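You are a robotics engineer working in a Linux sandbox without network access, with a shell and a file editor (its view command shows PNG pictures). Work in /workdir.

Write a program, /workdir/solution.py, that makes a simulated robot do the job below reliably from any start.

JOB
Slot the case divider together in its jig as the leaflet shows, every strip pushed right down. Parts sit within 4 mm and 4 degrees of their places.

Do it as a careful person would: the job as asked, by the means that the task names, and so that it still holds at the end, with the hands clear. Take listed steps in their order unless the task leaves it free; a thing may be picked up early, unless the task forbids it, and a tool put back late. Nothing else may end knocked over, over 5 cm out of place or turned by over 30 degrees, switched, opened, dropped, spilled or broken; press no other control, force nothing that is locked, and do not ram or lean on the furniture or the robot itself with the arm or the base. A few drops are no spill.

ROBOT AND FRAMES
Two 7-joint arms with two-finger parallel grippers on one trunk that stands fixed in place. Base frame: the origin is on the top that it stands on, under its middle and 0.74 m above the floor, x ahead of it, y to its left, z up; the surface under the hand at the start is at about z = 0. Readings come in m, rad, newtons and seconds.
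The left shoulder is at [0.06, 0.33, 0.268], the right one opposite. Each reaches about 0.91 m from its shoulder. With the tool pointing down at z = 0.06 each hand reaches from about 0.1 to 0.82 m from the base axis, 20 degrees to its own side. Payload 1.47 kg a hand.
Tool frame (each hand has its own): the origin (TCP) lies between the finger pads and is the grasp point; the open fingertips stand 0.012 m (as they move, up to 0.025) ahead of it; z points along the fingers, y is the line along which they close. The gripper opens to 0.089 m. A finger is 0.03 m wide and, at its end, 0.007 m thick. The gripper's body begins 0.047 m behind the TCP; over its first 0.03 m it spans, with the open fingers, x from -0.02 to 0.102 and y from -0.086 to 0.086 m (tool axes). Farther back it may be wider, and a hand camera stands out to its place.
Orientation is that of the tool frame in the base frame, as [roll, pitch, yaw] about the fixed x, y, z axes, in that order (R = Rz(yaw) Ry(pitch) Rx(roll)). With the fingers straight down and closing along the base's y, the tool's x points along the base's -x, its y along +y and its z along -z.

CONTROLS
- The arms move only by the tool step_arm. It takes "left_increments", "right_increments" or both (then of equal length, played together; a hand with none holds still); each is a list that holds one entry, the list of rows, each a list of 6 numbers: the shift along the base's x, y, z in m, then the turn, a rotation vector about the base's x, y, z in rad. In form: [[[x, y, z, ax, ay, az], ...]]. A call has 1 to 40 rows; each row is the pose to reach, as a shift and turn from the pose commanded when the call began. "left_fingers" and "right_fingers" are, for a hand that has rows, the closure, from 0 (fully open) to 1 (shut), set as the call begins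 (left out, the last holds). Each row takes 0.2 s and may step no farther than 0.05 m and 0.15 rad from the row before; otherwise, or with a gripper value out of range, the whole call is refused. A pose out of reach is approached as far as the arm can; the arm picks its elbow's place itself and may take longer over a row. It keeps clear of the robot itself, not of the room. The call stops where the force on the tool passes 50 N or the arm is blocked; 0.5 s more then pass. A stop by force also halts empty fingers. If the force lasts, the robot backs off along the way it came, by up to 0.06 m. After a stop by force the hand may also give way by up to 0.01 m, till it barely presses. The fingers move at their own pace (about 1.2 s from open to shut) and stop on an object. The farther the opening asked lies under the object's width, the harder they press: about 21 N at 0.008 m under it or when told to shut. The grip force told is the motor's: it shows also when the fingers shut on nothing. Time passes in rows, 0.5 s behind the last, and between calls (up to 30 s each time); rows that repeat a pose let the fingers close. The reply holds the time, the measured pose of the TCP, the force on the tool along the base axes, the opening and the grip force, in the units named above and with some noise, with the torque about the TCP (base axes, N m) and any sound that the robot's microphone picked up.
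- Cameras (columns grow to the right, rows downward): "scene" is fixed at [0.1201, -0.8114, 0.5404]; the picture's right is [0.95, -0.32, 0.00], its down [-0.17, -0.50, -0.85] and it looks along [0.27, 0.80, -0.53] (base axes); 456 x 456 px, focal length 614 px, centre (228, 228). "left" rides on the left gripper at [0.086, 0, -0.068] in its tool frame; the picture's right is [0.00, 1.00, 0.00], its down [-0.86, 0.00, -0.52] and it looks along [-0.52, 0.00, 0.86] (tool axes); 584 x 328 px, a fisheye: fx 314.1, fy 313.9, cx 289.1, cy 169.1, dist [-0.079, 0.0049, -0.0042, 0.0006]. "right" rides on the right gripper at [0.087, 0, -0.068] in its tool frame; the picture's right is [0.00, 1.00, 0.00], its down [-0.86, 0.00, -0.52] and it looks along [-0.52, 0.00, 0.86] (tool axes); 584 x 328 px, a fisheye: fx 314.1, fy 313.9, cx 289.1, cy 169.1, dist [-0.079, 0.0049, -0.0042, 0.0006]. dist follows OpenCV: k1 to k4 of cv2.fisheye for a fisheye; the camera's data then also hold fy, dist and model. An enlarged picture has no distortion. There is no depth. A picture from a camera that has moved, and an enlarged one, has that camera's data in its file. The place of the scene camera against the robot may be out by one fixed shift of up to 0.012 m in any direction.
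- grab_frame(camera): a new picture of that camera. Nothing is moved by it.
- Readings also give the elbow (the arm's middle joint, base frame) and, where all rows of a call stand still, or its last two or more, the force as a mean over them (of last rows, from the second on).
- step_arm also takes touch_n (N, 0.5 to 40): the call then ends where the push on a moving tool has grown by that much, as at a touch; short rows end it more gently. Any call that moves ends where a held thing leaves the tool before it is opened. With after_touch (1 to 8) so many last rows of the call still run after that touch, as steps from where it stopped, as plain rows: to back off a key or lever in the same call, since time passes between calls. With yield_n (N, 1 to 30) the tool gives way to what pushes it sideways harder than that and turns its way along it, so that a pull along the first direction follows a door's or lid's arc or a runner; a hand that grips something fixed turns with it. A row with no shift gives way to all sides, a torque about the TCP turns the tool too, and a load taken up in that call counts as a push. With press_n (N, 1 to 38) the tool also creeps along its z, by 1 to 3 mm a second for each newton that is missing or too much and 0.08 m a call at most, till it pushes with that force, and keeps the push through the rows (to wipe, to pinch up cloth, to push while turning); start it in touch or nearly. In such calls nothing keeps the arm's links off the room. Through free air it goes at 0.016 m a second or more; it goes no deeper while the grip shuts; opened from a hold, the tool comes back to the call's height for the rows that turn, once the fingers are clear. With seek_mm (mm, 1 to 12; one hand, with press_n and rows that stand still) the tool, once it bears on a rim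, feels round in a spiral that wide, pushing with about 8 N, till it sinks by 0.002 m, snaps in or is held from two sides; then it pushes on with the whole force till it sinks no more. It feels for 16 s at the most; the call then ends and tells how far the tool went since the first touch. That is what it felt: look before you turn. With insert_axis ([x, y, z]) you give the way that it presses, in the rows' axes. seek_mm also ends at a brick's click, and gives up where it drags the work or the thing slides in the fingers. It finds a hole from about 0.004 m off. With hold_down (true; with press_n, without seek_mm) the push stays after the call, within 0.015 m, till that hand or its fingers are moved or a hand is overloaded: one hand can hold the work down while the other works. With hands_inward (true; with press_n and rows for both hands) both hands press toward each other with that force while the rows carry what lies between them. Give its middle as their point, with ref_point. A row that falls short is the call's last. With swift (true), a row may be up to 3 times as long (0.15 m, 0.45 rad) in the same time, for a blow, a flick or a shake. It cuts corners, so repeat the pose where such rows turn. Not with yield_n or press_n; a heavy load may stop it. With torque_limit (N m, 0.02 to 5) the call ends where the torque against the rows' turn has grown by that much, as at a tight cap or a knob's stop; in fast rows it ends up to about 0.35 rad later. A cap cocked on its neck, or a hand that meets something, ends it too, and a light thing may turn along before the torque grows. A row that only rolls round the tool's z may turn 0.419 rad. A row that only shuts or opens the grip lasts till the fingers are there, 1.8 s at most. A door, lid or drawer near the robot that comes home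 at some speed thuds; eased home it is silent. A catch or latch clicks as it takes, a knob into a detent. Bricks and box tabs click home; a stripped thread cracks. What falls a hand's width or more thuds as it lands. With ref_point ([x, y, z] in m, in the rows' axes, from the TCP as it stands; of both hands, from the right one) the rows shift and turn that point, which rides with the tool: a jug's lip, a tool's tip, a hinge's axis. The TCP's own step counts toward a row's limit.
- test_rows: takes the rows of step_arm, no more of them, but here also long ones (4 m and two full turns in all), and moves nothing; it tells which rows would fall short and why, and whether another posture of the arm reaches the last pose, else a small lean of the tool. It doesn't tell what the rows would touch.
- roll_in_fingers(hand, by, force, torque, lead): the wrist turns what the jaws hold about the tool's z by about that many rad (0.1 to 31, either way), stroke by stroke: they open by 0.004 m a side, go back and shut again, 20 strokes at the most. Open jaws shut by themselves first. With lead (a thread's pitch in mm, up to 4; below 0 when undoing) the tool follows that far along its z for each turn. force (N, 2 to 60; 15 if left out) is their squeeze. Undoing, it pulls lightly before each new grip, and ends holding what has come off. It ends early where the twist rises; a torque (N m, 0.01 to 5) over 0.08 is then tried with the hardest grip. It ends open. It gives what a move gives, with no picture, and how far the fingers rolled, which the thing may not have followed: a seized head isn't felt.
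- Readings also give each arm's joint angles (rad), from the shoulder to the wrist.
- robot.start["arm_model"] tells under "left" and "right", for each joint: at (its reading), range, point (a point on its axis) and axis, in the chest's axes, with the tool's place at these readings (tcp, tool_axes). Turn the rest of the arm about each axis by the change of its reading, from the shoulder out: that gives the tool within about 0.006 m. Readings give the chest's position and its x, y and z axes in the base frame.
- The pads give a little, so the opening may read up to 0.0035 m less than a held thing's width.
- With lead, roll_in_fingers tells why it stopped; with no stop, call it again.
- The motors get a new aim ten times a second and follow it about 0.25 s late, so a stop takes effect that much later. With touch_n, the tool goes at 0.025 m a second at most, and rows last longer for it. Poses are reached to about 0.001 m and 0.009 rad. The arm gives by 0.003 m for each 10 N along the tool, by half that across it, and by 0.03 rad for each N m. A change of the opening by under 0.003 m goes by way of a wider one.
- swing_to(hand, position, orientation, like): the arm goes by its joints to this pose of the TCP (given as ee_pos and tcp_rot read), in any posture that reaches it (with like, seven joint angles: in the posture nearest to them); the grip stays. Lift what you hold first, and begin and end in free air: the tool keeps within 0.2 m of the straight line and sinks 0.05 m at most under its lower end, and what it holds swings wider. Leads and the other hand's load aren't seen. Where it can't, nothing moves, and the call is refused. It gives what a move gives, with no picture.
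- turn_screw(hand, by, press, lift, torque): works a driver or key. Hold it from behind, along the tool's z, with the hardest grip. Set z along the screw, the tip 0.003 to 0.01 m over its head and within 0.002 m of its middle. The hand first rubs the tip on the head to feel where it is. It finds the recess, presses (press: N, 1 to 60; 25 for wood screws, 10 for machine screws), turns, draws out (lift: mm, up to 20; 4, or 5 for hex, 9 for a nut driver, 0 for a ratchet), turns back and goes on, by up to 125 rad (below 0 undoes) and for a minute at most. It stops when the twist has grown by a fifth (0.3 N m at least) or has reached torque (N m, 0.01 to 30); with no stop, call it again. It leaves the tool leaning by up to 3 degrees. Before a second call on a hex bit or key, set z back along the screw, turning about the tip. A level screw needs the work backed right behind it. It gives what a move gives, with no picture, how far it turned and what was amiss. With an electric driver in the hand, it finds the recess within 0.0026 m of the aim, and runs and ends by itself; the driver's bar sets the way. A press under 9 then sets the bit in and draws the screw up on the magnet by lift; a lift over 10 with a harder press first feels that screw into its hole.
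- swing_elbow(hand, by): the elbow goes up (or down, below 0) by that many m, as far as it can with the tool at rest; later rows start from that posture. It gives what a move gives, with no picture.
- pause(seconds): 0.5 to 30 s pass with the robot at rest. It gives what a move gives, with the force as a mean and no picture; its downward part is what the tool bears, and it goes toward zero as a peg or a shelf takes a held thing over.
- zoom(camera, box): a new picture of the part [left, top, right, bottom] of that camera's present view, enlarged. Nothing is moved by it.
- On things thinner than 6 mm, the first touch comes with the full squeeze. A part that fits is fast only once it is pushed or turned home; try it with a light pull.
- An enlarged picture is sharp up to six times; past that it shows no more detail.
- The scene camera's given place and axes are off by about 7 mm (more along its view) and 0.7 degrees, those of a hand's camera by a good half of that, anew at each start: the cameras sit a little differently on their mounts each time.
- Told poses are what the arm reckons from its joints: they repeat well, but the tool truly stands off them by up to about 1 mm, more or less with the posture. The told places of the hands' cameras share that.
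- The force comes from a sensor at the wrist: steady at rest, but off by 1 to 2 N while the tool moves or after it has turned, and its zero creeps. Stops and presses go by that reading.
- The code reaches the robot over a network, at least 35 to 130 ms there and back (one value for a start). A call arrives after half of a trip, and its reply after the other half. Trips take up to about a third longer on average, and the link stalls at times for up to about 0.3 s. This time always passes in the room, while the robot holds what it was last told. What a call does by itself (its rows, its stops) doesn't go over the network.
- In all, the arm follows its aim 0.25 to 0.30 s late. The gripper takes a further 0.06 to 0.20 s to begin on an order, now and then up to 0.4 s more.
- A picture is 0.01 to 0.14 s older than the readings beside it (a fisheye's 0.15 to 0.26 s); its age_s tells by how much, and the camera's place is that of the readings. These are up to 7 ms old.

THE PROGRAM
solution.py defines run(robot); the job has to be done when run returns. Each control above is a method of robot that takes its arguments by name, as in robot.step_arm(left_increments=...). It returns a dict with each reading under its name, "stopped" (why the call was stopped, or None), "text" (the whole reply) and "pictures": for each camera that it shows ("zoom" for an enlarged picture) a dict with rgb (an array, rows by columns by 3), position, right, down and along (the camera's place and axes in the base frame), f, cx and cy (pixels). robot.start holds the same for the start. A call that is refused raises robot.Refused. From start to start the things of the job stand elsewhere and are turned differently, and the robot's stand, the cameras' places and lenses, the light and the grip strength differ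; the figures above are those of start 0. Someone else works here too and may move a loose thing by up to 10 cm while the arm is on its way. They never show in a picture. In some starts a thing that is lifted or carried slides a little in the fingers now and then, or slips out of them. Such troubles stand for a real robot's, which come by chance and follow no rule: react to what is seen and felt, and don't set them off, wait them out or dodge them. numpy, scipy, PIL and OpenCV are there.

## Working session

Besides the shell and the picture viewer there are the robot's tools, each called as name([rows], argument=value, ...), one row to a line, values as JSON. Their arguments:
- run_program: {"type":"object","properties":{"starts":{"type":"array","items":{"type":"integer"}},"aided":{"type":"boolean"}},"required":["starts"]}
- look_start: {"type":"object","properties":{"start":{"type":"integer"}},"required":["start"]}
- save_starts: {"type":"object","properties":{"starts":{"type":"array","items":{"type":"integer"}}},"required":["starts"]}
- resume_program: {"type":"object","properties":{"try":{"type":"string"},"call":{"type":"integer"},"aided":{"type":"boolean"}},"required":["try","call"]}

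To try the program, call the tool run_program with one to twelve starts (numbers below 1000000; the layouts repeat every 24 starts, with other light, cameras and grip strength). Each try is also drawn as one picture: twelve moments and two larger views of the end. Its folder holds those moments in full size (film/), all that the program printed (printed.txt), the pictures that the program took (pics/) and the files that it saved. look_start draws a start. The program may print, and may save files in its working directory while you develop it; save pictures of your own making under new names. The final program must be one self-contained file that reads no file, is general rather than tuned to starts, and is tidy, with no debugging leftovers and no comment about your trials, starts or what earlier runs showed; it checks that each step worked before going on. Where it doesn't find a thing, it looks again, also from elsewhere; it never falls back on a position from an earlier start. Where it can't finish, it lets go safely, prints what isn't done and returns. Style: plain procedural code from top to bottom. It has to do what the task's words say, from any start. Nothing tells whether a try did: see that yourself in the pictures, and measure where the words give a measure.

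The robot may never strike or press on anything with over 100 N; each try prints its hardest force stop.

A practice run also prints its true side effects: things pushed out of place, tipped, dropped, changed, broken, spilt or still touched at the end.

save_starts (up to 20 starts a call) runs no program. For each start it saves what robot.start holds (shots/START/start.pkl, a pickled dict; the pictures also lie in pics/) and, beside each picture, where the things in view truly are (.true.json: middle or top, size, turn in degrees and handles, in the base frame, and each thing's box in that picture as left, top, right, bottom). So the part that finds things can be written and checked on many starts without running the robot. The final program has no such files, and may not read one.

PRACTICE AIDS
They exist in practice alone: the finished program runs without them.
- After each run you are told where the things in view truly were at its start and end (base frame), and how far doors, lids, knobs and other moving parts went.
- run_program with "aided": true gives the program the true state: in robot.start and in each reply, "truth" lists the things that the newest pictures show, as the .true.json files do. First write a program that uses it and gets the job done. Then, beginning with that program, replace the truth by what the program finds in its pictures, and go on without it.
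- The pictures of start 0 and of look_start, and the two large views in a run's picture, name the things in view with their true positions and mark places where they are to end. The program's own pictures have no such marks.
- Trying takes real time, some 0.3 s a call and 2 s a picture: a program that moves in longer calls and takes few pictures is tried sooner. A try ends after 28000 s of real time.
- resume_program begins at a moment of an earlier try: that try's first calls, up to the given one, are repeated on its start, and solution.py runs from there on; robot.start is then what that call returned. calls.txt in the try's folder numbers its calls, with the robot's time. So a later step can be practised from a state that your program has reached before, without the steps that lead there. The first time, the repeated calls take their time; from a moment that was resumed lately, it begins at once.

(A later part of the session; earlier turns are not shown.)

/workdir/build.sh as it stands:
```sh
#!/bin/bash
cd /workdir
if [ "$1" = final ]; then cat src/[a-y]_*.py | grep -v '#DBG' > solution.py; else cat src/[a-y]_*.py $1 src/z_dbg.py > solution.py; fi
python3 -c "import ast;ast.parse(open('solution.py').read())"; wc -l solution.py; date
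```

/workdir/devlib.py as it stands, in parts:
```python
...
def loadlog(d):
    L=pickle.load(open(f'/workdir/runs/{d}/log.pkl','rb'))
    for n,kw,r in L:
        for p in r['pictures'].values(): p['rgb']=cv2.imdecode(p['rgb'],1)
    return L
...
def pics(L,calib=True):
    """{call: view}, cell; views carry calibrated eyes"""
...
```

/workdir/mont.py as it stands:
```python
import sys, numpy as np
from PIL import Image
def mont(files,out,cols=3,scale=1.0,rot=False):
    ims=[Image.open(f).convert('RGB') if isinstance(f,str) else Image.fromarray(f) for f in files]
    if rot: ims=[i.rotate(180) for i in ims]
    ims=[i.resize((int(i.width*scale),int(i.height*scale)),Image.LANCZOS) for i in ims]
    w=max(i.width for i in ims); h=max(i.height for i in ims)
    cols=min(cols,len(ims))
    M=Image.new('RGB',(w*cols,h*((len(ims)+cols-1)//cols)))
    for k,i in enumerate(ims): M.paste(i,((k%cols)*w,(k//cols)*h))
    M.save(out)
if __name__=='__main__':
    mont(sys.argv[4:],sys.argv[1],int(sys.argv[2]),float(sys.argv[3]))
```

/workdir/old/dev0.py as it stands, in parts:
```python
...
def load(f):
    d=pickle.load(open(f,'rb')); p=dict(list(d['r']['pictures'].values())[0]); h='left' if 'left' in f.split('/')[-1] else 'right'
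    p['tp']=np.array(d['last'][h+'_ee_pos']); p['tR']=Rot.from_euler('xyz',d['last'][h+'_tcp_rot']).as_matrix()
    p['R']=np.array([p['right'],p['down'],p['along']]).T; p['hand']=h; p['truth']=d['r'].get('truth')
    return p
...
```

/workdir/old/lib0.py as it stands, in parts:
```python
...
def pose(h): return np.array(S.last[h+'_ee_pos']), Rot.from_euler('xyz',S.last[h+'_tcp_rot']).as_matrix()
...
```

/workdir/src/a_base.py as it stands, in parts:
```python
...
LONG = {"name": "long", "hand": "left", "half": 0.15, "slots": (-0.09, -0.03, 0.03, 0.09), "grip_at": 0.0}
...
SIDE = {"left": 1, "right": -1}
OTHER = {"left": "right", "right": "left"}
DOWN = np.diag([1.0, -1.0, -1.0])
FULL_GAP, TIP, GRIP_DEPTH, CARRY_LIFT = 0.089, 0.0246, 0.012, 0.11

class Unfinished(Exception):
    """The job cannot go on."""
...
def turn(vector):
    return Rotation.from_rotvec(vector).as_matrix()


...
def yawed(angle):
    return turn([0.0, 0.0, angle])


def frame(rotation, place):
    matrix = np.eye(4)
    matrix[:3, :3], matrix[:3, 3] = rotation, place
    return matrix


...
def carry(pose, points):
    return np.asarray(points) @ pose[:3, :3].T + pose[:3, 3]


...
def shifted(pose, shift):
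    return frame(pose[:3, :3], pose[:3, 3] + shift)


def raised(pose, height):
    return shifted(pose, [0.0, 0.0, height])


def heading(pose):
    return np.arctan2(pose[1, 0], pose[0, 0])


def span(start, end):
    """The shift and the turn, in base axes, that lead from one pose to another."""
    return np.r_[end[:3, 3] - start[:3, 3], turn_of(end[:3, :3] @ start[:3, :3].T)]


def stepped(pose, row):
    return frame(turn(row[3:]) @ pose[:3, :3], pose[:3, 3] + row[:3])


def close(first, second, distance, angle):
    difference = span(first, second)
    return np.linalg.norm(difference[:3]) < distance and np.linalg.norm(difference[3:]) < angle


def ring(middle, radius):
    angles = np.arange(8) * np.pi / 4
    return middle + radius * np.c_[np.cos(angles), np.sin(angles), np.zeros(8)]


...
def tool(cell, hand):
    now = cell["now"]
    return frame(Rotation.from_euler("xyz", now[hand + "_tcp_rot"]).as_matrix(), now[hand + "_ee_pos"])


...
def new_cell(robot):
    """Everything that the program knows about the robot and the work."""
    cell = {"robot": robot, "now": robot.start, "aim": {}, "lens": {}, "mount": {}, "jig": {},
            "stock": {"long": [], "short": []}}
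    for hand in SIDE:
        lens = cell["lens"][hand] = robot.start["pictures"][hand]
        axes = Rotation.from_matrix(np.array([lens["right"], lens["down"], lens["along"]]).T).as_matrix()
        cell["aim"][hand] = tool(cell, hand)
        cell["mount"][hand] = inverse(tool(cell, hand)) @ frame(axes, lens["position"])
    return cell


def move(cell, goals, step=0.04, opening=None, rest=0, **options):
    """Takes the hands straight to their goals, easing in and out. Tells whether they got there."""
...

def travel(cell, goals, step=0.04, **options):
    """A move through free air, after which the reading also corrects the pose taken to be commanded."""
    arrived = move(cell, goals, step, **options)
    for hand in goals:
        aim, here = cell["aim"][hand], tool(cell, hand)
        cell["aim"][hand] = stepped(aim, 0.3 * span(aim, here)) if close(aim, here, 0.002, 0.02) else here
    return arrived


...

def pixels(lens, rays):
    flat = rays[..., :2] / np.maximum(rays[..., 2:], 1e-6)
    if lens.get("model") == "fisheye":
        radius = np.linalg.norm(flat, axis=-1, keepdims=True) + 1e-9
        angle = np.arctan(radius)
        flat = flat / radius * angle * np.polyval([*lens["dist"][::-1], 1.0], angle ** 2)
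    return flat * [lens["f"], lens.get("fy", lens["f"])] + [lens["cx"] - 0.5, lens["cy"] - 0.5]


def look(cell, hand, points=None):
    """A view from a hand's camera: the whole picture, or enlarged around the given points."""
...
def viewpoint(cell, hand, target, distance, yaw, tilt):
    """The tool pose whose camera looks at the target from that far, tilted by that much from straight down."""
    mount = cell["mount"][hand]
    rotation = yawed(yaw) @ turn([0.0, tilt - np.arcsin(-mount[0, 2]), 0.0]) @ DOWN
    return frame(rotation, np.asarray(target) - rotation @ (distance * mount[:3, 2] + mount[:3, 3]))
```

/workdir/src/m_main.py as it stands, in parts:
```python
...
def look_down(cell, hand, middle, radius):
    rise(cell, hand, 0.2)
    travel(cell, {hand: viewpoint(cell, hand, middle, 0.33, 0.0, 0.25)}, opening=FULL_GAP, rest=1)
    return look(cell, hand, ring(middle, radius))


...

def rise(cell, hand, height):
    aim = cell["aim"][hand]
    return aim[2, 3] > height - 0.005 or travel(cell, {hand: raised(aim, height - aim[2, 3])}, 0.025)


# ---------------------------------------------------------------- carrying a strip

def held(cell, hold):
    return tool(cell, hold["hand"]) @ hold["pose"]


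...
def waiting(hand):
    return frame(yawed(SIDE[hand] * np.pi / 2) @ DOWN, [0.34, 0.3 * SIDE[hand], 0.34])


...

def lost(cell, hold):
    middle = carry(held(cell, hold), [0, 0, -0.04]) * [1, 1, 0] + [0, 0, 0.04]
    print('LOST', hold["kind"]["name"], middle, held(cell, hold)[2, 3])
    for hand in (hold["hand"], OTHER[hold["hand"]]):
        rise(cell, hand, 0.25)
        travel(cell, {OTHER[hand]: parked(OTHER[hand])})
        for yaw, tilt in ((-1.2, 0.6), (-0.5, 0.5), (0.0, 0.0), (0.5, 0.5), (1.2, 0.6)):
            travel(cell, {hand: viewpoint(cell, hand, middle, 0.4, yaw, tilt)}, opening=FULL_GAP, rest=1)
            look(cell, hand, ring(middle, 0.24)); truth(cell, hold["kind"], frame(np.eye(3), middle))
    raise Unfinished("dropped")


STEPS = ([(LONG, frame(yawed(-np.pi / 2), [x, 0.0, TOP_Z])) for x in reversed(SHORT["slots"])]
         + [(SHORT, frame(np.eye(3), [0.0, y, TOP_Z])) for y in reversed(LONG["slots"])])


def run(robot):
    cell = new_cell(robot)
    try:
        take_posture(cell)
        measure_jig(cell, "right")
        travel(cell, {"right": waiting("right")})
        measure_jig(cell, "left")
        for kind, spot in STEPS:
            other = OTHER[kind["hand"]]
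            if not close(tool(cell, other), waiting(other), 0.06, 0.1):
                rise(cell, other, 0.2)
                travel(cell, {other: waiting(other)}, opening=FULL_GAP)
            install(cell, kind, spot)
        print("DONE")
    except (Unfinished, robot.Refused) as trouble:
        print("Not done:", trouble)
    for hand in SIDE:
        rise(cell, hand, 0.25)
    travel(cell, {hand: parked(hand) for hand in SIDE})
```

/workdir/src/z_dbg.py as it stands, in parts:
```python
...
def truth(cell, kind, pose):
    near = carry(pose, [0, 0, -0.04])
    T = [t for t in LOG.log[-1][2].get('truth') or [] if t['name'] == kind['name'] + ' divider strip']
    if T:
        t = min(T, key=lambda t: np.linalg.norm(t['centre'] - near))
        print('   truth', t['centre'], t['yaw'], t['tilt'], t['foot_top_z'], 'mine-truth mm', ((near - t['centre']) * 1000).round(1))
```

```bash
cd /workdir; tail -22 runs/010_start3/log.txt | head -14 | cut -c1-290; echo; grep -n 'stopped\|LOST\|truth\|reach\|MEASURE' runs/010_start7/log.txt | cut -c1-200 | grep -v 'changed by as much' | head -20; echo; grep -A1 'MEASURE' runs/010_start12/log.txt | grep -v '^--' | cut -c1-150; grep -h 'HOME\|PRESS' runs/010_start12/log.txt
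```

```text
[109]    truth [0.367, -0.318, 0.052] -2.0 0 [0.012, 0.092] mine-truth mm [1.6 0.3 0. ]
[110]   . step r 223.5 [0.3983, -0.3187, 0.08] F [-0.2, 0.1, 0.1] T [-0.02, -0.03, 0.0] gap 0.03
[111]   . step r 224.9 [0.3982, -0.3188, 0.0799] F [0.0, -0.4, 0.1] T [-0.04, -0.01, 0.0] gap 0.0027
[112]   . step r 227.0 [0.3976, -0.3186, 0.1907] F [0.0, 0.2, -0.1] T [-0.03, 0.0, 0.0] gap 0.0027
[113]   . step l 230.2 [0.358, 0.237, 0.3305] F [-1.6, -0.5, -0.2] T [0.06, -0.2, 0.09] gap 0.0888 left hand out of reach, approached as far as the arm can: row 13 (row 13: joint 2, 7 at its end (1 is at the shoulder); short by 0.006 m and 0.035 rad
[113]   . step r 230.2 [0.3901, 0.0292, 0.1895] F [0.2, -0.3, -0.5] T [0.04, 0.03, 0.0] gap 0.0027 left hand out of reach, approached as far as the arm can: row 13 (row 13: joint 2, 7 at its end (1 is at the shoulder); short by 0.006 m and 0.035 rad
[114]   . step r 231.0 [0.3903, 0.0296, 0.1905] F [0.1, 0.1, -0.3] T [-0.02, 0.01, 0.0] gap 0.0027
[115]   . step l 231.9 [0.3588, 0.2362, 0.3315] F [-1.7, -0.7, -0.1] T [0.1, -0.22, 0.09] gap 0.0888 left hand out of reach, approached as far as the arm can: row 1 (row 1: joint 2, 7 at its end (1 is at the shoulder); short by 0.008 m and 0.052 rad)
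[115]   . step r 231.9 [0.3909, 0.0387, 0.1905] F [-0.2, 0.0, -0.4] T [0.0, -0.03, -0.01] gap 0.0027 left hand out of reach, approached as far as the arm can: row 1 (row 1: joint 2, 7 at its end (1 is at the shoulder); short by 0.008 m and 0.052 rad)
[116]   . step r 232.7 [0.3909, 0.039, 0.19] F [0.1, 0.4, 0.1] T [-0.06, 0.01, -0.01] gap 0.0027
[117]   . step l 233.5 [0.3588, 0.2351, 0.3316] F [-1.4, -0.6, -0.1] T [0.08, -0.18, 0.08] gap 0.0888 left hand out of reach, approached as far as the arm can: row 1 (row 1: joint 2, 7 at its end (1 is at the shoulder); short by 0.008 m and 0.052 rad)
[117]   . step r 233.5 [0.389, 0.039, 0.1899] F [0.1, -0.2, 0.0] T [0.03, 0.01, 0.0] gap 0.0027 left hand out of reach, approached as far as the arm can: row 1 (row 1: joint 2, 7 at its end (1 is at the shoulder); short by 0.008 m and 0.052 rad)
[118]   . step r 234.4 [0.3891, 0.039, 0.1899] F [0.2, -0.1, 0.2] T [0.01, 0.03, 0.0] gap 0.0027
[119]   . step l 235.2 [0.3587, 0.2336, 0.3327] F [-1.5, -0.6, -0.3] T [0.06, -0.19, 0.08] gap 0.0888 left hand out of reach, approached as far as the arm can: row 1 (row 1: joint 2, 7 at its end (1 is at the shoulder); short by 0.007 m and 0.052 rad)

22:[26]    truth [0.359, 0.221, 0.052] 16.0 0 [0.012, 0.092] mine-truth mm [-0.1  0.3  0. ]
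29:[32] MEASURE 0.6151331 0.7150837988826816 [ 0.0003  0.      0.0033 -0.     -0.0042  0.    ]
30:[32]    truth [0.229, -0.051, 0.158] 0.0 0 [0.118, 0.198] mine-truth mm [ 0.5 -0.2  0.4]
56:[54]    truth [0.346, 0.264, 0.052] 16.0 0 [0.012, 0.092] mine-truth mm [1.  1.1 0. ]
60:[57] LOST long [0.3466 0.2647 0.04  ] 0.20219997990527808
61:[58]   . step l 118.8 [0.346, 0.2646, 0.19] F [0.2, 0.0, 0.2] T [0.0, 0.04, -0.01] gap 0.0 stopped in row 1 (left hand): the held thing left the tool; the commanded pose is now the measured one
64:[61]    truth [0.348, 0.265, 0.052] 16.0 0 [0.012, 0.092] mine-truth mm [ -1.4  -0.3 -52. ]
66:[63]    truth [0.348, 0.265, 0.052] 16.0 0 [0.012, 0.092] mine-truth mm [ -1.4  -0.3 -52. ]
68:[65]    truth [0.348, 0.265, 0.052] 16.0 0 [0.012, 0.092] mine-truth mm [ -1.4  -0.3 -52. ]
70:[67]    truth [0.348, 0.265, 0.052] 16.0 0 [0.012, 0.092] mine-truth mm [ -1.4  -0.3 -52. ]
72:[69]    truth [0.348, 0.265, 0.052] 16.0 0 [0.012, 0.092] mine-truth mm [ -1.4  -0.3 -52. ]
75:[72]    truth [0.348, 0.265, 0.052] 16.0 0 [0.012, 0.092] mine-truth mm [ -1.4  -0.3 -52. ]
76:[73]   . step r 146.8 [0.438, 0.2033, 0.3181] F [4.0, 0.7, 0.3] T [-0.15, 0.41, 0.1] gap 0.0887 right hand out of reach, approached as far as the arm can: row 7 (row 7: the arm is stretched; short 
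77:[74]    truth [0.348, 0.265, 0.052] 16.0 0 [0.012, 0.092] mine-truth mm [ -1.4  -0.3 -52. ]
78:[75]   . step r 148.4 [0.4002, 0.2205, 0.3246] F [18.4, -0.1, 0.3] T [-0.03, 1.6, -0.38] gap 0.0887 right hand out of reach, approached as far as the arm can: row 4 (row 4: the arm would meet the o
79:[76]    truth [0.348, 0.265, 0.052] 16.0 0 [0.012, 0.092] mine-truth mm [ -1.4  -0.3 -52. ]
80:[77]   . step r 151.1 [0.4087, 0.2481, 0.3261] F [13.1, -5.6, 1.5] T [0.42, 1.29, 0.41] gap 0.0887 right hand out of reach, approached as far as the arm can: row 4 (row 4: the arm is stretched; sho
81:[78]    truth [0.348, 0.265, 0.052] 16.0 0 [0.012, 0.092] mine-truth mm [ -1.4  -0.3 -52. ]
82:[79]   . step r 152.1 [0.4077, 0.2471, 0.3254] F [14.0, -4.2, 1.8] T [0.36, 1.35, 0.29] gap 0.0887 right hand out of reach, approached as far as the arm can: row 1 (row 1: the arm is stretched; sho
83:[80]    truth [0.348, 0.265, 0.052] 16.0 0 [0.012, 0.092] mine-truth mm [ -1.4  -0.3 -52. ]

[32] MEASURE 0.65485287 0.7262569832402235 [-0.002   0.      0.0057 -0.     -0.0027  0.    ]
[32]    truth [0.328, -0.051, 0.156] 0.0 0 [0.115, 0.196] mine-truth mm [-0.4  0.  -0.1]
[60] MEASURE 0.69195086 0.7346368715083799 [-0.0016  0.     -0.0001 -0.     -0.0026  0.    ]
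[60]    truth [0.328, -0.051, 0.162] 0.0 0 [0.121, 0.202] mine-truth mm [-0.2 -0.3 -0. ]
[88] MEASURE 0.74985826 0.7653631284916201 [-0.0017  0.      0.0048 -0.     -0.003   0.    ]
[88]    truth [0.298, -0.051, 0.157] 0.0 0 [0.117, 0.197] mine-truth mm [-1.1 -0.2 -0.4]
[120] MEASURE 0.6261414 0.839041095890411 [-0.0029 -0.     -0.0011  0.     -0.0022  0.    ]
[120]    truth [0.357, 0.039, 0.162] -1.0 0 [0.121, 0.202] mine-truth mm [-0.2  0.5  0.6]
[148] MEASURE 0.57954353 0.8458904109589042 [-0.0043 -0.      0.0012  0.      0.0281  0.    ]
[148]    truth [0.357, -0.02, 0.16] 0.0 2 [0.116, 0.203] mine-truth mm [-0.6 -0.4  0.7]
[157] MEASURE 0.5828377 0.8082191780821918 [ 0.0002 -0.      0.0054  0.      0.0117  0.    ]
[157]    truth [0.36, -0.021, 0.156] 0.0 1 [0.115, 0.197] mine-truth mm [0. 0. 1.]
[185] MEASURE 0.58753914 0.7842465753424658 [-0.0021 -0.     -0.0011  0.     -0.0059  0.    ]
[185]    truth [0.357, -0.08, 0.162] 0.0 0 [0.122, 0.202] mine-truth mm [-0.2 -0.3  1. ]
[212] MEASURE 0.57637334 0.8253424657534246 [-0.004  -0.      0.0023  0.      0.0378  0.    ]
[212]    truth [0.357, -0.14, 0.159] 0.0 2 [0.114, 0.203] mine-truth mm [-0.2  0.1  0.5]
[39] HOME 0 0.00035454898599500406 [0. 0.]
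[49] PRESS [0.0002 0.0003]
[67] HOME 0 0.00018971957254829142 [0. 0.]
[77] PRESS [ 0.0003 -0.0002]
[96] HOME 2 5.0220360064634484e-05 [-0.      0.0018]
[106] PRESS [0.0003 0.    ]
[127] HOME 0 0.0010037820551941634 [0. 0.]
[137] PRESS [-0.0007 -0.0006]
[164] HOME 0 0.0006923263874211993 [0. 0.]
[174] PRESS [-0.0008 -0.0005]
[191] HOME 0 0.003945243690782016 [0. 0.]
[201] PRESS [-0.0009 -0.0005]
[218] HOME 0 0.001065720653056712 [0. 0.]
[228] PRESS [-0.0007 -0.0004]
```

```bash
cd /workdir && cat > t1.py <<'E'
from devlib import *
L=loadlog('010_start7'); P,cell=pics(L)
K=list(P)[-10:]
mont([P[k]['rgb'] for k in K],'t1.png',5,0.62)
for i in range(50,58): print(i,L[i][0],{k:v for k,v in L[i][2].items() if k in('clock','left_ee_pos','left_tcp_rot','stopped','left_wrist_force')})
L=loadlog('010_start3')
for i,(n,kw,r) in enumerate(L):
    if 'reach' in r['text'] or 'meet' in r['text']: print(i,r['text']); break
E
python3 t1.py
```

```text
50 step_arm {'stopped': None, 'clock': 102.4, 'left_ee_pos': [0.3183, 0.0699, 0.2003], 'left_tcp_rot': [3.141, 0.003, -1.574], 'left_wrist_force': [0.2, 0.1, -0.2]}
51 step_arm {'stopped': None, 'clock': 106.5, 'left_ee_pos': [0.3585, 0.2656, 0.322], 'left_tcp_rot': [-3.142, -0.29, 0.003], 'left_wrist_force': [0.0, -0.3, 0.1]}
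52 zoom {'stopped': None}
53 step_arm {'stopped': None, 'clock': 111.1, 'left_ee_pos': [0.3462, 0.2655, 0.13], 'left_tcp_rot': [3.137, -0.004, 0.274], 'left_wrist_force': [0.1, -0.2, -0.2]}
54 zoom {'stopped': None}
55 step_arm {'stopped': None, 'clock': 114.2, 'left_ee_pos': [0.3464, 0.2647, 0.08], 'left_tcp_rot': [3.137, -0.004, 0.274], 'left_wrist_force': [-0.2, 0.0, 0.1]}
56 step_arm {'stopped': None, 'clock': 115.9, 'left_ee_pos': [0.3465, 0.2649, 0.08], 'left_tcp_rot': [3.14, -0.002, 0.276], 'left_wrist_force': [-0.2, -0.1, 0.2]}
57 step_arm {'stopped': None, 'clock': 118.0, 'left_ee_pos': [0.3459, 0.2646, 0.1902], 'left_tcp_rot': [3.14, -0.003, 0.274], 'left_wrist_force': [0.2, 0.0, 0.3]}
113 clock: 230.2
left_ee_pos: [0.358, 0.237, 0.3305]
left_tcp_rot: [3.136, 0.4, 1.567]
left_wrist_force: [-1.6, -0.5, -0.2]
left_torque: [0.06, -0.2, 0.09]
left_finger_gap: 0.0888
left_grip_force: 0.1
left_joint angles: [2.599, -2.018, -0.255, 2.194, -1.087, 2.466, -3.061]
left_elbow: [0.312, 0.4659, 0.1871]
left hand out of reach, approached as far as the arm can: row 13 (row 13: joint 2, 7 at its end (1 is at the shoulder); short by 0.006 m and 0.035 rad)
right_ee_pos: [0.3901, 0.0292, 0.1895]
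right_tcp_rot: [-3.138, 0.007, -0.003]
right_wrist_force: [0.2, -0.3, -0.5]
right_torque: [0.04, 0.03, 0.0]
right_finger_gap: 0.0027
right_grip_force: 24.8
right_joint angles: [-0.021, 0.155, 0.881, 2.033, -0.133, 1.016, 0.929]
right_elbow: [0.139, -0.2912, 0.552]
left joints allow a turn about the tool's z of: [0.0, -6.283]
right joints allow a turn about the tool's z of: [2.094, -4.538]
chest position: [0.0001, -0.0001, 0.2681]
chest axes: [[1.0, 0.0001, 0.0], [-0.0001, 1.0, 0.0], [0.0, 0.0, 1.0]]
```

View /workdir/t1.png

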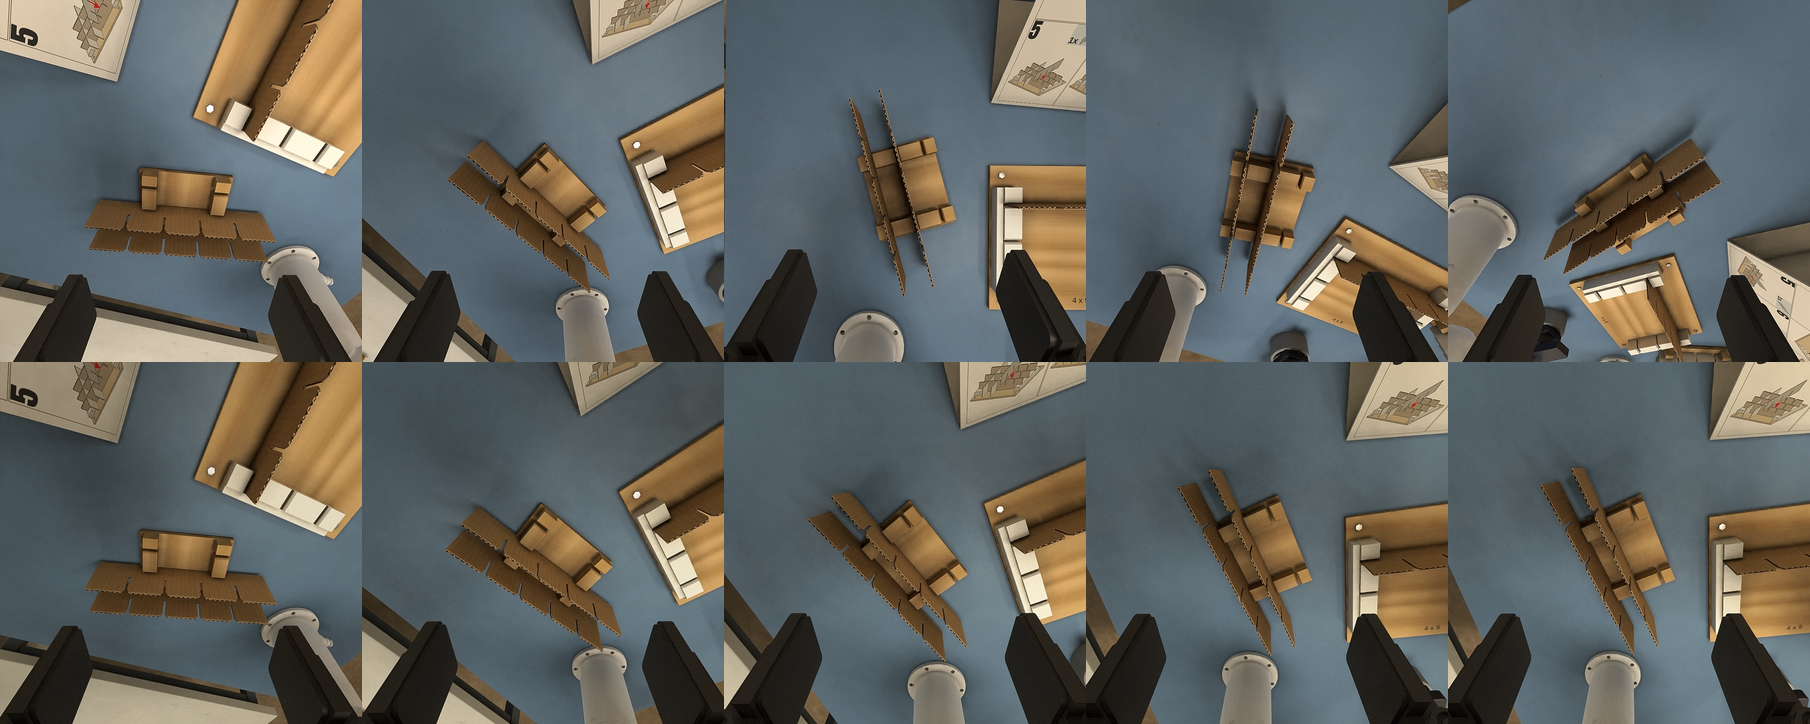

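```bash
cd /workdir && cat > joints.py <<'E'
import pickle,sys,numpy as np
L=pickle.load(open(f'runs/{sys.argv[1]}/log.pkl','rb')); h=sys.argv[2]; last=None
a,b=(int(sys.argv[3]),int(sys.argv[4])) if len(sys.argv)>3 else (0,9999)
for i,(n,kw,r) in enumerate(L):
    if h+'_joint angles' in r and a<=i<=b:
        q=np.array(r[h+'_joint angles'])
        if last is None or np.abs(q-last).max()>0.3:
            print(i,n[:5],np.round(r[h+'_ee_pos'],2),np.round(r[h+'_tcp_rot'][1:],2),q.round(2),np.round(r[h+'_elbow'],2)); last=q
E
python3 joints.py 010_start3 left | awk 'NR<16||NR>27'; python3 joints.py 010_start2 right 0 150; python3 joints.py 010_start2 left 95 230; grep -h 'would meet' runs/010_start7/log.txt | cut -c1-300; python3 joints.py 010_start7 right 70 80;  python3 joints.py 010_start7 left 70 80
```

```text
0 start [0.39 0.06 0.34] [0.   3.14] [ 0.56 -0.18  0.11  1.91  0.02  1.42 -2.47] [0.06 0.33 0.57]
1 step_ [0.37 0.34 0.38] [0.   3.14] [ 0.39 -0.58 -0.28  2.1  -0.15  1.6  -3.  ] [-0.04  0.39  0.54]
2 swing [0.34 0.34 0.38] [-0. -0.] [-0.02 -0.65 -0.01  2.17 -0.01  1.61 -0.03] [-0.07  0.33  0.53]
13 step_ [ 0.4  -0.    0.33] [-0.29  0.  ] [ 0.04 -0.24  0.74  2.01 -0.05  1.1   0.81] [0.03 0.3  0.56]
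15 step_ [ 0.43 -0.15  0.22] [-0.04  0.  ] [ 0.36  0.58  0.78  1.44 -0.46  1.27  1.19] [0.23 0.23 0.49]
17 step_ [ 0.36 -0.13  0.25] [-0.04 -1.57] [ 0.    0.52  1.23  1.68 -0.49  1.27 -0.25] [0.22 0.28 0.51]
19 step_ [0.43 0.07 0.22] [-0.05  0.  ] [-0.59 -0.2   1.16  2.15  0.19  1.04  0.48] [0.06 0.27 0.56]
21 step_ [0.4  0.26 0.32] [-0.29  0.  ] [-0.38 -0.78  0.46  2.43  0.34  1.15 -0.09] [-0.09  0.24  0.51]
25 step_ [0.31 0.22 0.13] [-0.    0.14] [-0.3  -0.75  0.78  2.82  0.6   1.    0.1 ] [-0.09  0.24  0.51]
30 step_ [ 0.33 -0.05  0.19] [-0.01 -0.  ] [-0.75 -0.45  1.57  2.1   0.51  1.09  0.57] [0.   0.2  0.53]
32 step_ [ 0.33 -0.05  0.19] [-0.01 -1.57] [-0.87 -0.12  1.78  2.12  0.15  1.   -0.73] [0.07 0.26 0.56]
33 step_ [ 0.42 -0.05  0.19] [-0.01 -1.57] [-1.34 -0.43  2.01  1.87  0.44  1.11 -1.07] [0.07 0.18 0.53]
41 step_ [ 0.42 -0.17  0.15] [-0.   -1.57] [-1.55 -0.78  2.22  1.47  0.64  1.21 -0.99] [0.1  0.1  0.45]
45 step_ [0.42 0.07 0.15] [ 0.   -1.57] [-1.08 -0.2   1.68  2.26  0.25  0.88 -1.14] [0.08 0.25 0.55]
49 step_ [0.42 0.07 0.2 ] [ 0.   -1.57] [-0.76 -0.22  1.32  2.17  0.26  1.04 -1.15] [0.06 0.26 0.56]
86 step_ [ 0.3  -0.05  0.19] [-0.   -1.57] [-0.57 -0.43  1.46  2.16  0.48  1.08 -0.93] [-0.01  0.22  0.54]
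88 step_ [ 0.3  -0.05  0.1 ] [-0.   -1.58] [-0.84 -0.47  1.8   2.26  0.62  0.87 -1.02] [0.   0.19 0.52]
94 step_ [ 0.3  -0.17  0.15] [ 0.   -1.57] [-1.11 -0.67  2.03  1.77  0.66  1.13 -0.88] [0.01 0.13 0.48]
98 step_ [0.3  0.07 0.15] [ 0.   -1.57] [-0.25 -0.55  1.04  2.55  0.57  0.97 -1.2 ] [-0.05  0.25  0.53]
103 step_ [0.34 0.3  0.34] [0.   1.58] [ 2.42 -1.74 -0.41  2.1  -0.91  2.61 -3.05] [0.3  0.51 0.27]
123 step_ [0.36 0.25 0.33] [0.37 1.34] [ 2.91 -2.02 -0.    2.1  -1.06  2.73 -3.06] [0.34 0.4  0.19]
0 start [ 0.38 -0.27  0.36] [0.   3.14] [ 1.29 -0.77 -0.69  2.11 -0.46  1.67 -2.43] [ 0.04 -0.51  0.51]
3 swing [ 0.34 -0.34  0.38] [-0.  0.] [ 0.   -0.65 -0.02  2.17 -0.01  1.62 -0.02] [-0.08 -0.33  0.53]
4 step_ [0.4  0.   0.33] [-0.29  0.  ] [ 0.07 -0.24  0.72  2.   -0.06  1.11  0.81] [ 0.03 -0.3   0.56]
6 step_ [0.38 0.05 0.22] [-0.04  0.  ] [ 0.12  0.11  0.8   1.98 -0.13  1.07  0.97] [ 0.12 -0.29  0.56]
8 step_ [0.31 0.03 0.25] [-0.04  1.57] [ 0.19 -0.18  0.71  2.14  0.16  1.11 -0.74] [ 0.04 -0.3   0.56]
10 step_ [ 0.38 -0.17  0.22] [-0.04 -0.  ] [-0.23 -0.5   0.63  2.45  0.31  1.08  0.21] [-0.03 -0.28  0.54]
12 step_ [ 0.34 -0.3   0.34] [ 0.   -1.57] [-0.66 -0.8   0.48  2.29  0.34  1.59  1.27] [-0.07 -0.2   0.5 ]
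109 step_ [ 0.35 -0.36  0.32] [-0.29  0.  ] [-0.17 -0.9   0.03  2.56  0.07  1.19 -0.17] [-0.13 -0.3   0.49]
111 step_ [ 0.45 -0.31  0.32] [-0.29  0.  ] [-0.15 -0.55  0.17  2.36  0.1   1.04 -0.03] [-0.05 -0.3   0.55]
113 step_ [ 0.46 -0.31  0.13] [ 0.   -0.06] [-0.18 -0.1   0.22  2.46  0.03  0.78  0.09] [ 0.08 -0.32  0.57]
118 step_ [ 0.34 -0.31  0.19] [ 0.   -0.06] [-0.14 -0.65  0.19  2.71  0.13  1.08  0.01] [-0.07 -0.3   0.53]
119 step_ [0.34 0.04 0.19] [ 0. -0.] [ 0.07  0.03  0.86  2.13 -0.02  0.99  0.95] [ 0.1  -0.29  0.56]
127 step_ [0.34 0.04 0.08] [0. 0.] [ 0.13  0.3   0.79  2.24 -0.33  0.72  1.15] [ 0.18 -0.28  0.54]
134 step_ [0.22 0.04 0.15] [-0. -0.] [ 0.22 -0.19  0.93  2.42  0.21  0.85  1.  ] [ 0.03 -0.29  0.56]
139 step_ [ 0.45 -0.36  0.32] [-0.29  0.  ] [ 0.   -0.55 -0.06  2.36 -0.02  1.04 -0.05] [-0.05 -0.33  0.55]
141 step_ [ 0.45 -0.36  0.13] [ 0.   -0.06] [-0.01 -0.11 -0.06  2.48 -0.02  0.78  0.  ] [ 0.08 -0.33  0.56]
146 step_ [ 0.34 -0.36  0.19] [ 0.   -0.06] [-0.03 -0.64 -0.06  2.72 -0.04  1.06  0.  ] [-0.07 -0.33  0.53]
147 step_ [ 0.34 -0.02  0.19] [-0. -0.] [ 0.26 -0.16  0.56  2.3   0.1   0.97  0.76] [ 0.05 -0.3   0.56]
95 step_ [ 0.25 -0.04  0.09] [-0.02 -1.57] [-1.31 -0.09  2.41  2.42  0.12  0.64 -0.56] [0.08 0.26 0.56]
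99 step_ [ 0.25 -0.17  0.15] [-0.   -1.57] [-1.32 -0.37  2.46  1.9   0.28  0.96 -0.56] [0.06 0.18 0.53]
103 step_ [0.25 0.07 0.15] [ 0.   -1.58] [-1.46  0.52  2.4   2.66 -0.44  0.93 -0.29] [0.11 0.44 0.54]
108 step_ [0.34 0.3  0.34] [0.   1.58] [-0.73  1.74  2.73  2.1  -0.91  2.62 -3.05] [0.3  0.51 0.27]
119 step_ [0.31 0.23 0.33] [0.45 1.57] [-0.68  2.02  2.84  2.33 -0.94  2.3  -2.99] [0.29 0.5  0.18]
121 step_ [0.34 0.3  0.34] [0.   1.57] [-0.73  1.74  2.72  2.1  -0.91  2.61 -3.07] [0.29 0.51 0.27]
147 step_ [0.31 0.17 0.33] [0.45 1.57] [-0.62  1.96  2.72  2.36 -1.04  2.18 -2.95] [0.31 0.48 0.2 ]
149 step_ [0.34 0.3  0.34] [0.   1.57] [-0.73  1.74  2.73  2.1  -0.91  2.61 -3.06] [0.3  0.51 0.27]
175 step_ [0.31 0.11 0.33] [0.46 1.57] [-0.55  1.89  2.61  2.34 -1.13  2.07 -2.91] [0.32 0.46 0.22]
177 step_ [0.34 0.3  0.34] [0.01 1.57] [-0.73  1.74  2.73  2.1  -0.9   2.61 -3.06] [0.3  0.51 0.27]
202 step_ [0.31 0.05 0.33] [0.45 1.57] [-0.39  1.83  2.54  2.27 -1.25  2.04 -2.85] [0.34 0.42 0.23]
204 step_ [0.34 0.3  0.34] [0.   1.57] [-0.73  1.74  2.73  2.1  -0.91  2.61 -3.07] [0.29 0.51 0.27]
[75]   . step r 148.4 [0.4002, 0.2205, 0.3246] F [18.4, -0.1, 0.3] T [-0.03, 1.6, -0.38] gap 0.0887 right hand out of reach, approached as far as the arm can: row 4 (row 4: the arm would meet the other arm; short by 0.01 m and 0.052 rad)
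70 step_ [ 0.34 -0.34  0.34] [-0. -0.] [-0.17 -0.68  0.09  2.31  0.05  1.51 -0.1 ] [-0.08 -0.3   0.53]
71 step_ [0.4  0.14 0.31] [ 0.06 -1.2 ] [ 0.19  0.5   1.    1.38 -0.37  1.44  2.37] [ 0.21 -0.26  0.51]
73 step_ [0.44 0.2  0.32] [-0.03 -0.6 ] [ 0.8   0.96  0.8   0.42 -0.69  1.87  1.7 ] [ 0.21 -0.12  0.41]
75 step_ [0.4  0.22 0.32] [-0.19 -0.42] [ 0.74  0.77  0.8   0.81 -0.72  1.7   1.69] [ 0.2  -0.15  0.45]
77 step_ [0.41 0.25 0.33] [-0.15 -0.16] [ 1.11  0.91 -0.12  0.43 -0.03  1.72  1.18] [ 0.18 -0.1   0.41]
70 step_ [0.34 0.34 0.34] [0. 0.] [-0.77 -0.79  0.47  2.29  0.32  1.59 -0.42] [-0.05  0.19  0.51]
```

```bash
cd /workdir && python3 - <<'E'
s=open('src/a_base.py').read()
a=s.index('def travel('); b=s.index('def pixels(')
new='''def bearing(cell, hand, pose):
    """The direction from the shoulder to the wrist."""
    x, y, _ = carry(pose, [0.0, 0.0, -0.2]) - cell["shoulder"][hand]
    return np.arctan2(y, x)


def lean_and_twist(cell, hand, pose):
    """A tool's turn as a lean from straight down and a twist, counted the way round that the wrist can go."""
    axis = np.cross([0.0, 0.0, -1.0], pose[:3, 2])
    lean = axis / (np.linalg.norm(axis) + 1e-9) * np.arccos(np.clip(-pose[2, 2], -1, 1))
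    ahead = bearing(cell, hand, pose)
    return np.r_[lean, ahead + heading(yawed(-ahead) @ turn(-lean) @ pose[:3, :3])]


def travel(cell, goals, step=0.04, **options):
    """A move through free air, in legs where it turns far. The readings correct the pose taken to be commanded."""
    ends = {hand: np.array([np.r_[pose[:3, 3], lean_and_twist(cell, hand, pose)] for pose in (cell["aim"][hand], goal)])
            for hand, goal in goals.items()}
    legs = 1 + int(max(np.linalg.norm(last[3:] - first[3:]) for first, last in ends.values()) / 1.8)
    for share in np.arange(1, legs + 1) / legs:
        stops = {hand: first + share * (last - first) for hand, (first, last) in ends.items()}
        stops = {hand: frame(turn(stop[3:6]) @ yawed(stop[6]) @ DOWN, stop[:3]) for hand, stop in stops.items()}
        if not move(cell, stops, step, **options):
            return False
    for hand in goals:
        aim, here = cell["aim"][hand], tool(cell, hand)
        cell["aim"][hand] = stepped(aim, 0.3 * span(aim, here)) if close(aim, here, 0.002, 0.02) else here
    return True


def rise(cell, hand, height):
    aim = cell["aim"][hand]
    return aim[2, 3] > height - 0.005 or travel(cell, {hand: raised(aim, height - aim[2, 3])}, 0.025)


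def set_fingers(cell, hand, opening):
    move(cell, {hand: cell["aim"][hand]}, opening=opening)


def swing(cell, hand, goal):
    """Takes an empty hand high over the table to a pose, ending with the elbow up."""
    rise(cell, hand, SWING_Z)
    angles = Rotation.from_matrix(goal[:3, :3]).as_euler("xyz")
    like = [float(-SIDE[hand] * bearing(cell, hand, goal)), -0.5, 0.0, 2.1, 0.0, 1.5, 0.0]
    try:
        cell["now"] = cell["robot"].swing_to(hand=hand, position=goal[:3, 3].tolist(), orientation=angles.tolist(),
                                             like=like)
    except cell["robot"].Refused:
        return False
    cell["aim"][hand] = tool(cell, hand)
    return close(goal, tool(cell, hand), 0.01, 0.05)


def parked(hand):
    return frame(DOWN, [0.34, 0.38 * SIDE[hand], 0.36])


def take_posture(cell):
    """Brings both arms, however they stand, high up into a posture with the elbow up and the wrist free."""
    move(cell, {hand: frame(tool(cell, hand)[:3, :3], [0.37, 0.34 * SIDE[hand], 0.38]) for hand in SIDE},
         opening=FULL_GAP)
    for hand in SIDE:
        offsets = ([0.0, 0.0, 0.0], [0.06, 0.0, 0.06], [0.04, 0.08 * SIDE[hand], 0.06], [0.1, 0.0, 0.14])
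        if not any(swing(cell, hand, shifted(parked(hand), offset)) for offset in offsets):
            raise Unfinished(f"the {hand} arm cannot take its working posture")


'''
s=s[:a]+new+s[b:]
s=s.replace('"jig": {},\n            "stock"','"jig": {}, "shoulder": {},\n            "stock"')
s=s.replace('''        cell["aim"][hand] = tool(cell, hand)
        cell["mount"]''','''        cell["aim"][hand] = tool(cell, hand)
        cell["shoulder"][hand] = np.add(robot.start["chest position"], robot.start["arm_model"][hand]["point"][0])
        cell["mount"]''')
s=s.replace('CARRY_LIFT = 0.089, 0.0246, 0.012, 0.11','CARRY_LIFT, SWING_Z = 0.089, 0.0246, 0.012, 0.11, 0.24')
open('src/a_base.py','w').write(s)
s=open('src/m_main.py').read()
a=s.index('def rise('); b=s.index('# ---------------------------------------------------------------- carrying')
s=s[:a]+s[b:]
s=s.replace('''    rise(cell, hand, 0.2)
    travel(cell, {hand: viewpoint(cell, hand, middle, 0.33, 0.0, 0.25)}, opening=FULL_GAP, rest=1)
''','''    swing(cell, hand, viewpoint(cell, hand, middle, 0.33, 0.0, 0.25))
    set_fingers(cell, hand, FULL_GAP)
''')
a=s.index('def lost('); b=s.index('STEPS =')
s=s[:a]+'''def lost(cell, hold):
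    middle = carry(held(cell, hold), [0, 0, -0.04]) * [1, 1, 0] + [0, 0, 0.04]
    print('LOST', hold["kind"]["name"], middle, held(cell, hold)[2, 3])
    hand = "left" if middle[1] > 0 else "right"
    for h in (hold["hand"], OTHER[hold["hand"]]):
        swing(cell, h, parked(h))
        set_fingers(cell, h, FULL_GAP)
    dump(cell, hold, middle)
    for yaw, tilt in ((-1.5, 0.6), (-0.6, 0.5), (0.0, -0.1), (0.6, 0.5), (1.5, 0.6)):
        swing(cell, hand, viewpoint(cell, hand, middle, 0.42, yaw, tilt))
        look(cell, hand, ring(middle, 0.22))
    truth(cell, hold["kind"], frame(np.eye(3), middle))
    raise Unfinished("dropped")


'''+s[b:]
s=s.replace('''                rise(cell, other, 0.2)
                travel(cell, {other: waiting(other)}, opening=FULL_GAP)
''','''                swing(cell, other, waiting(other))
                set_fingers(cell, other, FULL_GAP)
''').replace('''        travel(cell, {"right": waiting("right")})''','''        swing(cell, "right", waiting("right"))''')
open('src/m_main.py','w').write(s)
s=open('src/z_dbg.py').read()
s+='''
def dump(cell, hold, middle):
    _pk.dump(({k: v for k, v in cell.items() if k != 'robot'}, hold, middle), open(f'cell{len(LOG.log)-1}.pkl', 'wb'))
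'''
open('src/z_dbg.py','w').write(s)
E
cat > drop.py <<'E'

# practice only: lets go of one strip somewhere on its way
_steer, _fetch = steer, fetch
_D = {'n': -1, 'rng': None, 'left': None}
def fetch(cell, kind):
    hold = _fetch(cell, kind)
    if _D['rng'] is None:
        _D['rng'] = np.random.default_rng(int(cell['lens']['left']['rgb'].astype(np.int64).sum()) + SEED)
        _D['which'] = _D['rng'].choice(WHICH, COUNT, replace=False)
    _D['n'] += 1
    _D['left'] = _D['rng'].uniform(0.12, 0.62 if kind is LONG else 0.46) if _D['n'] in _D['which'] else None
    return hold
def steer(cell, hold, strip, other=None, step=0.03, **options):
    if _D['left'] is not None:
        here = held(cell, hold); s = span(here, strip)
        length = np.linalg.norm(s[:3]) + 0.06 * np.linalg.norm(s[3:])
        if length > _D['left']:
            f = _D['left'] / length; _D['left'] = None
            _steer(cell, hold, stepped(here, s * f), None, step)
            print('INJECT', _D['n'], f)
            _steer(cell, hold, stepped(here, s * min(1, f + 0.03 / length)), None, 0.01, opening=0.012)
            return False
        _D['left'] -= length
    return _steer(cell, hold, strip, other, step, **options)
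E
(echo; echo 'SEED, WHICH, COUNT = 0, [0,1,2,3,4,5,6], 1'; cat drop.py) > d1.py; ./build.sh d1.py
```

```text
881 solution.py
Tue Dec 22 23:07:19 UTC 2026
```

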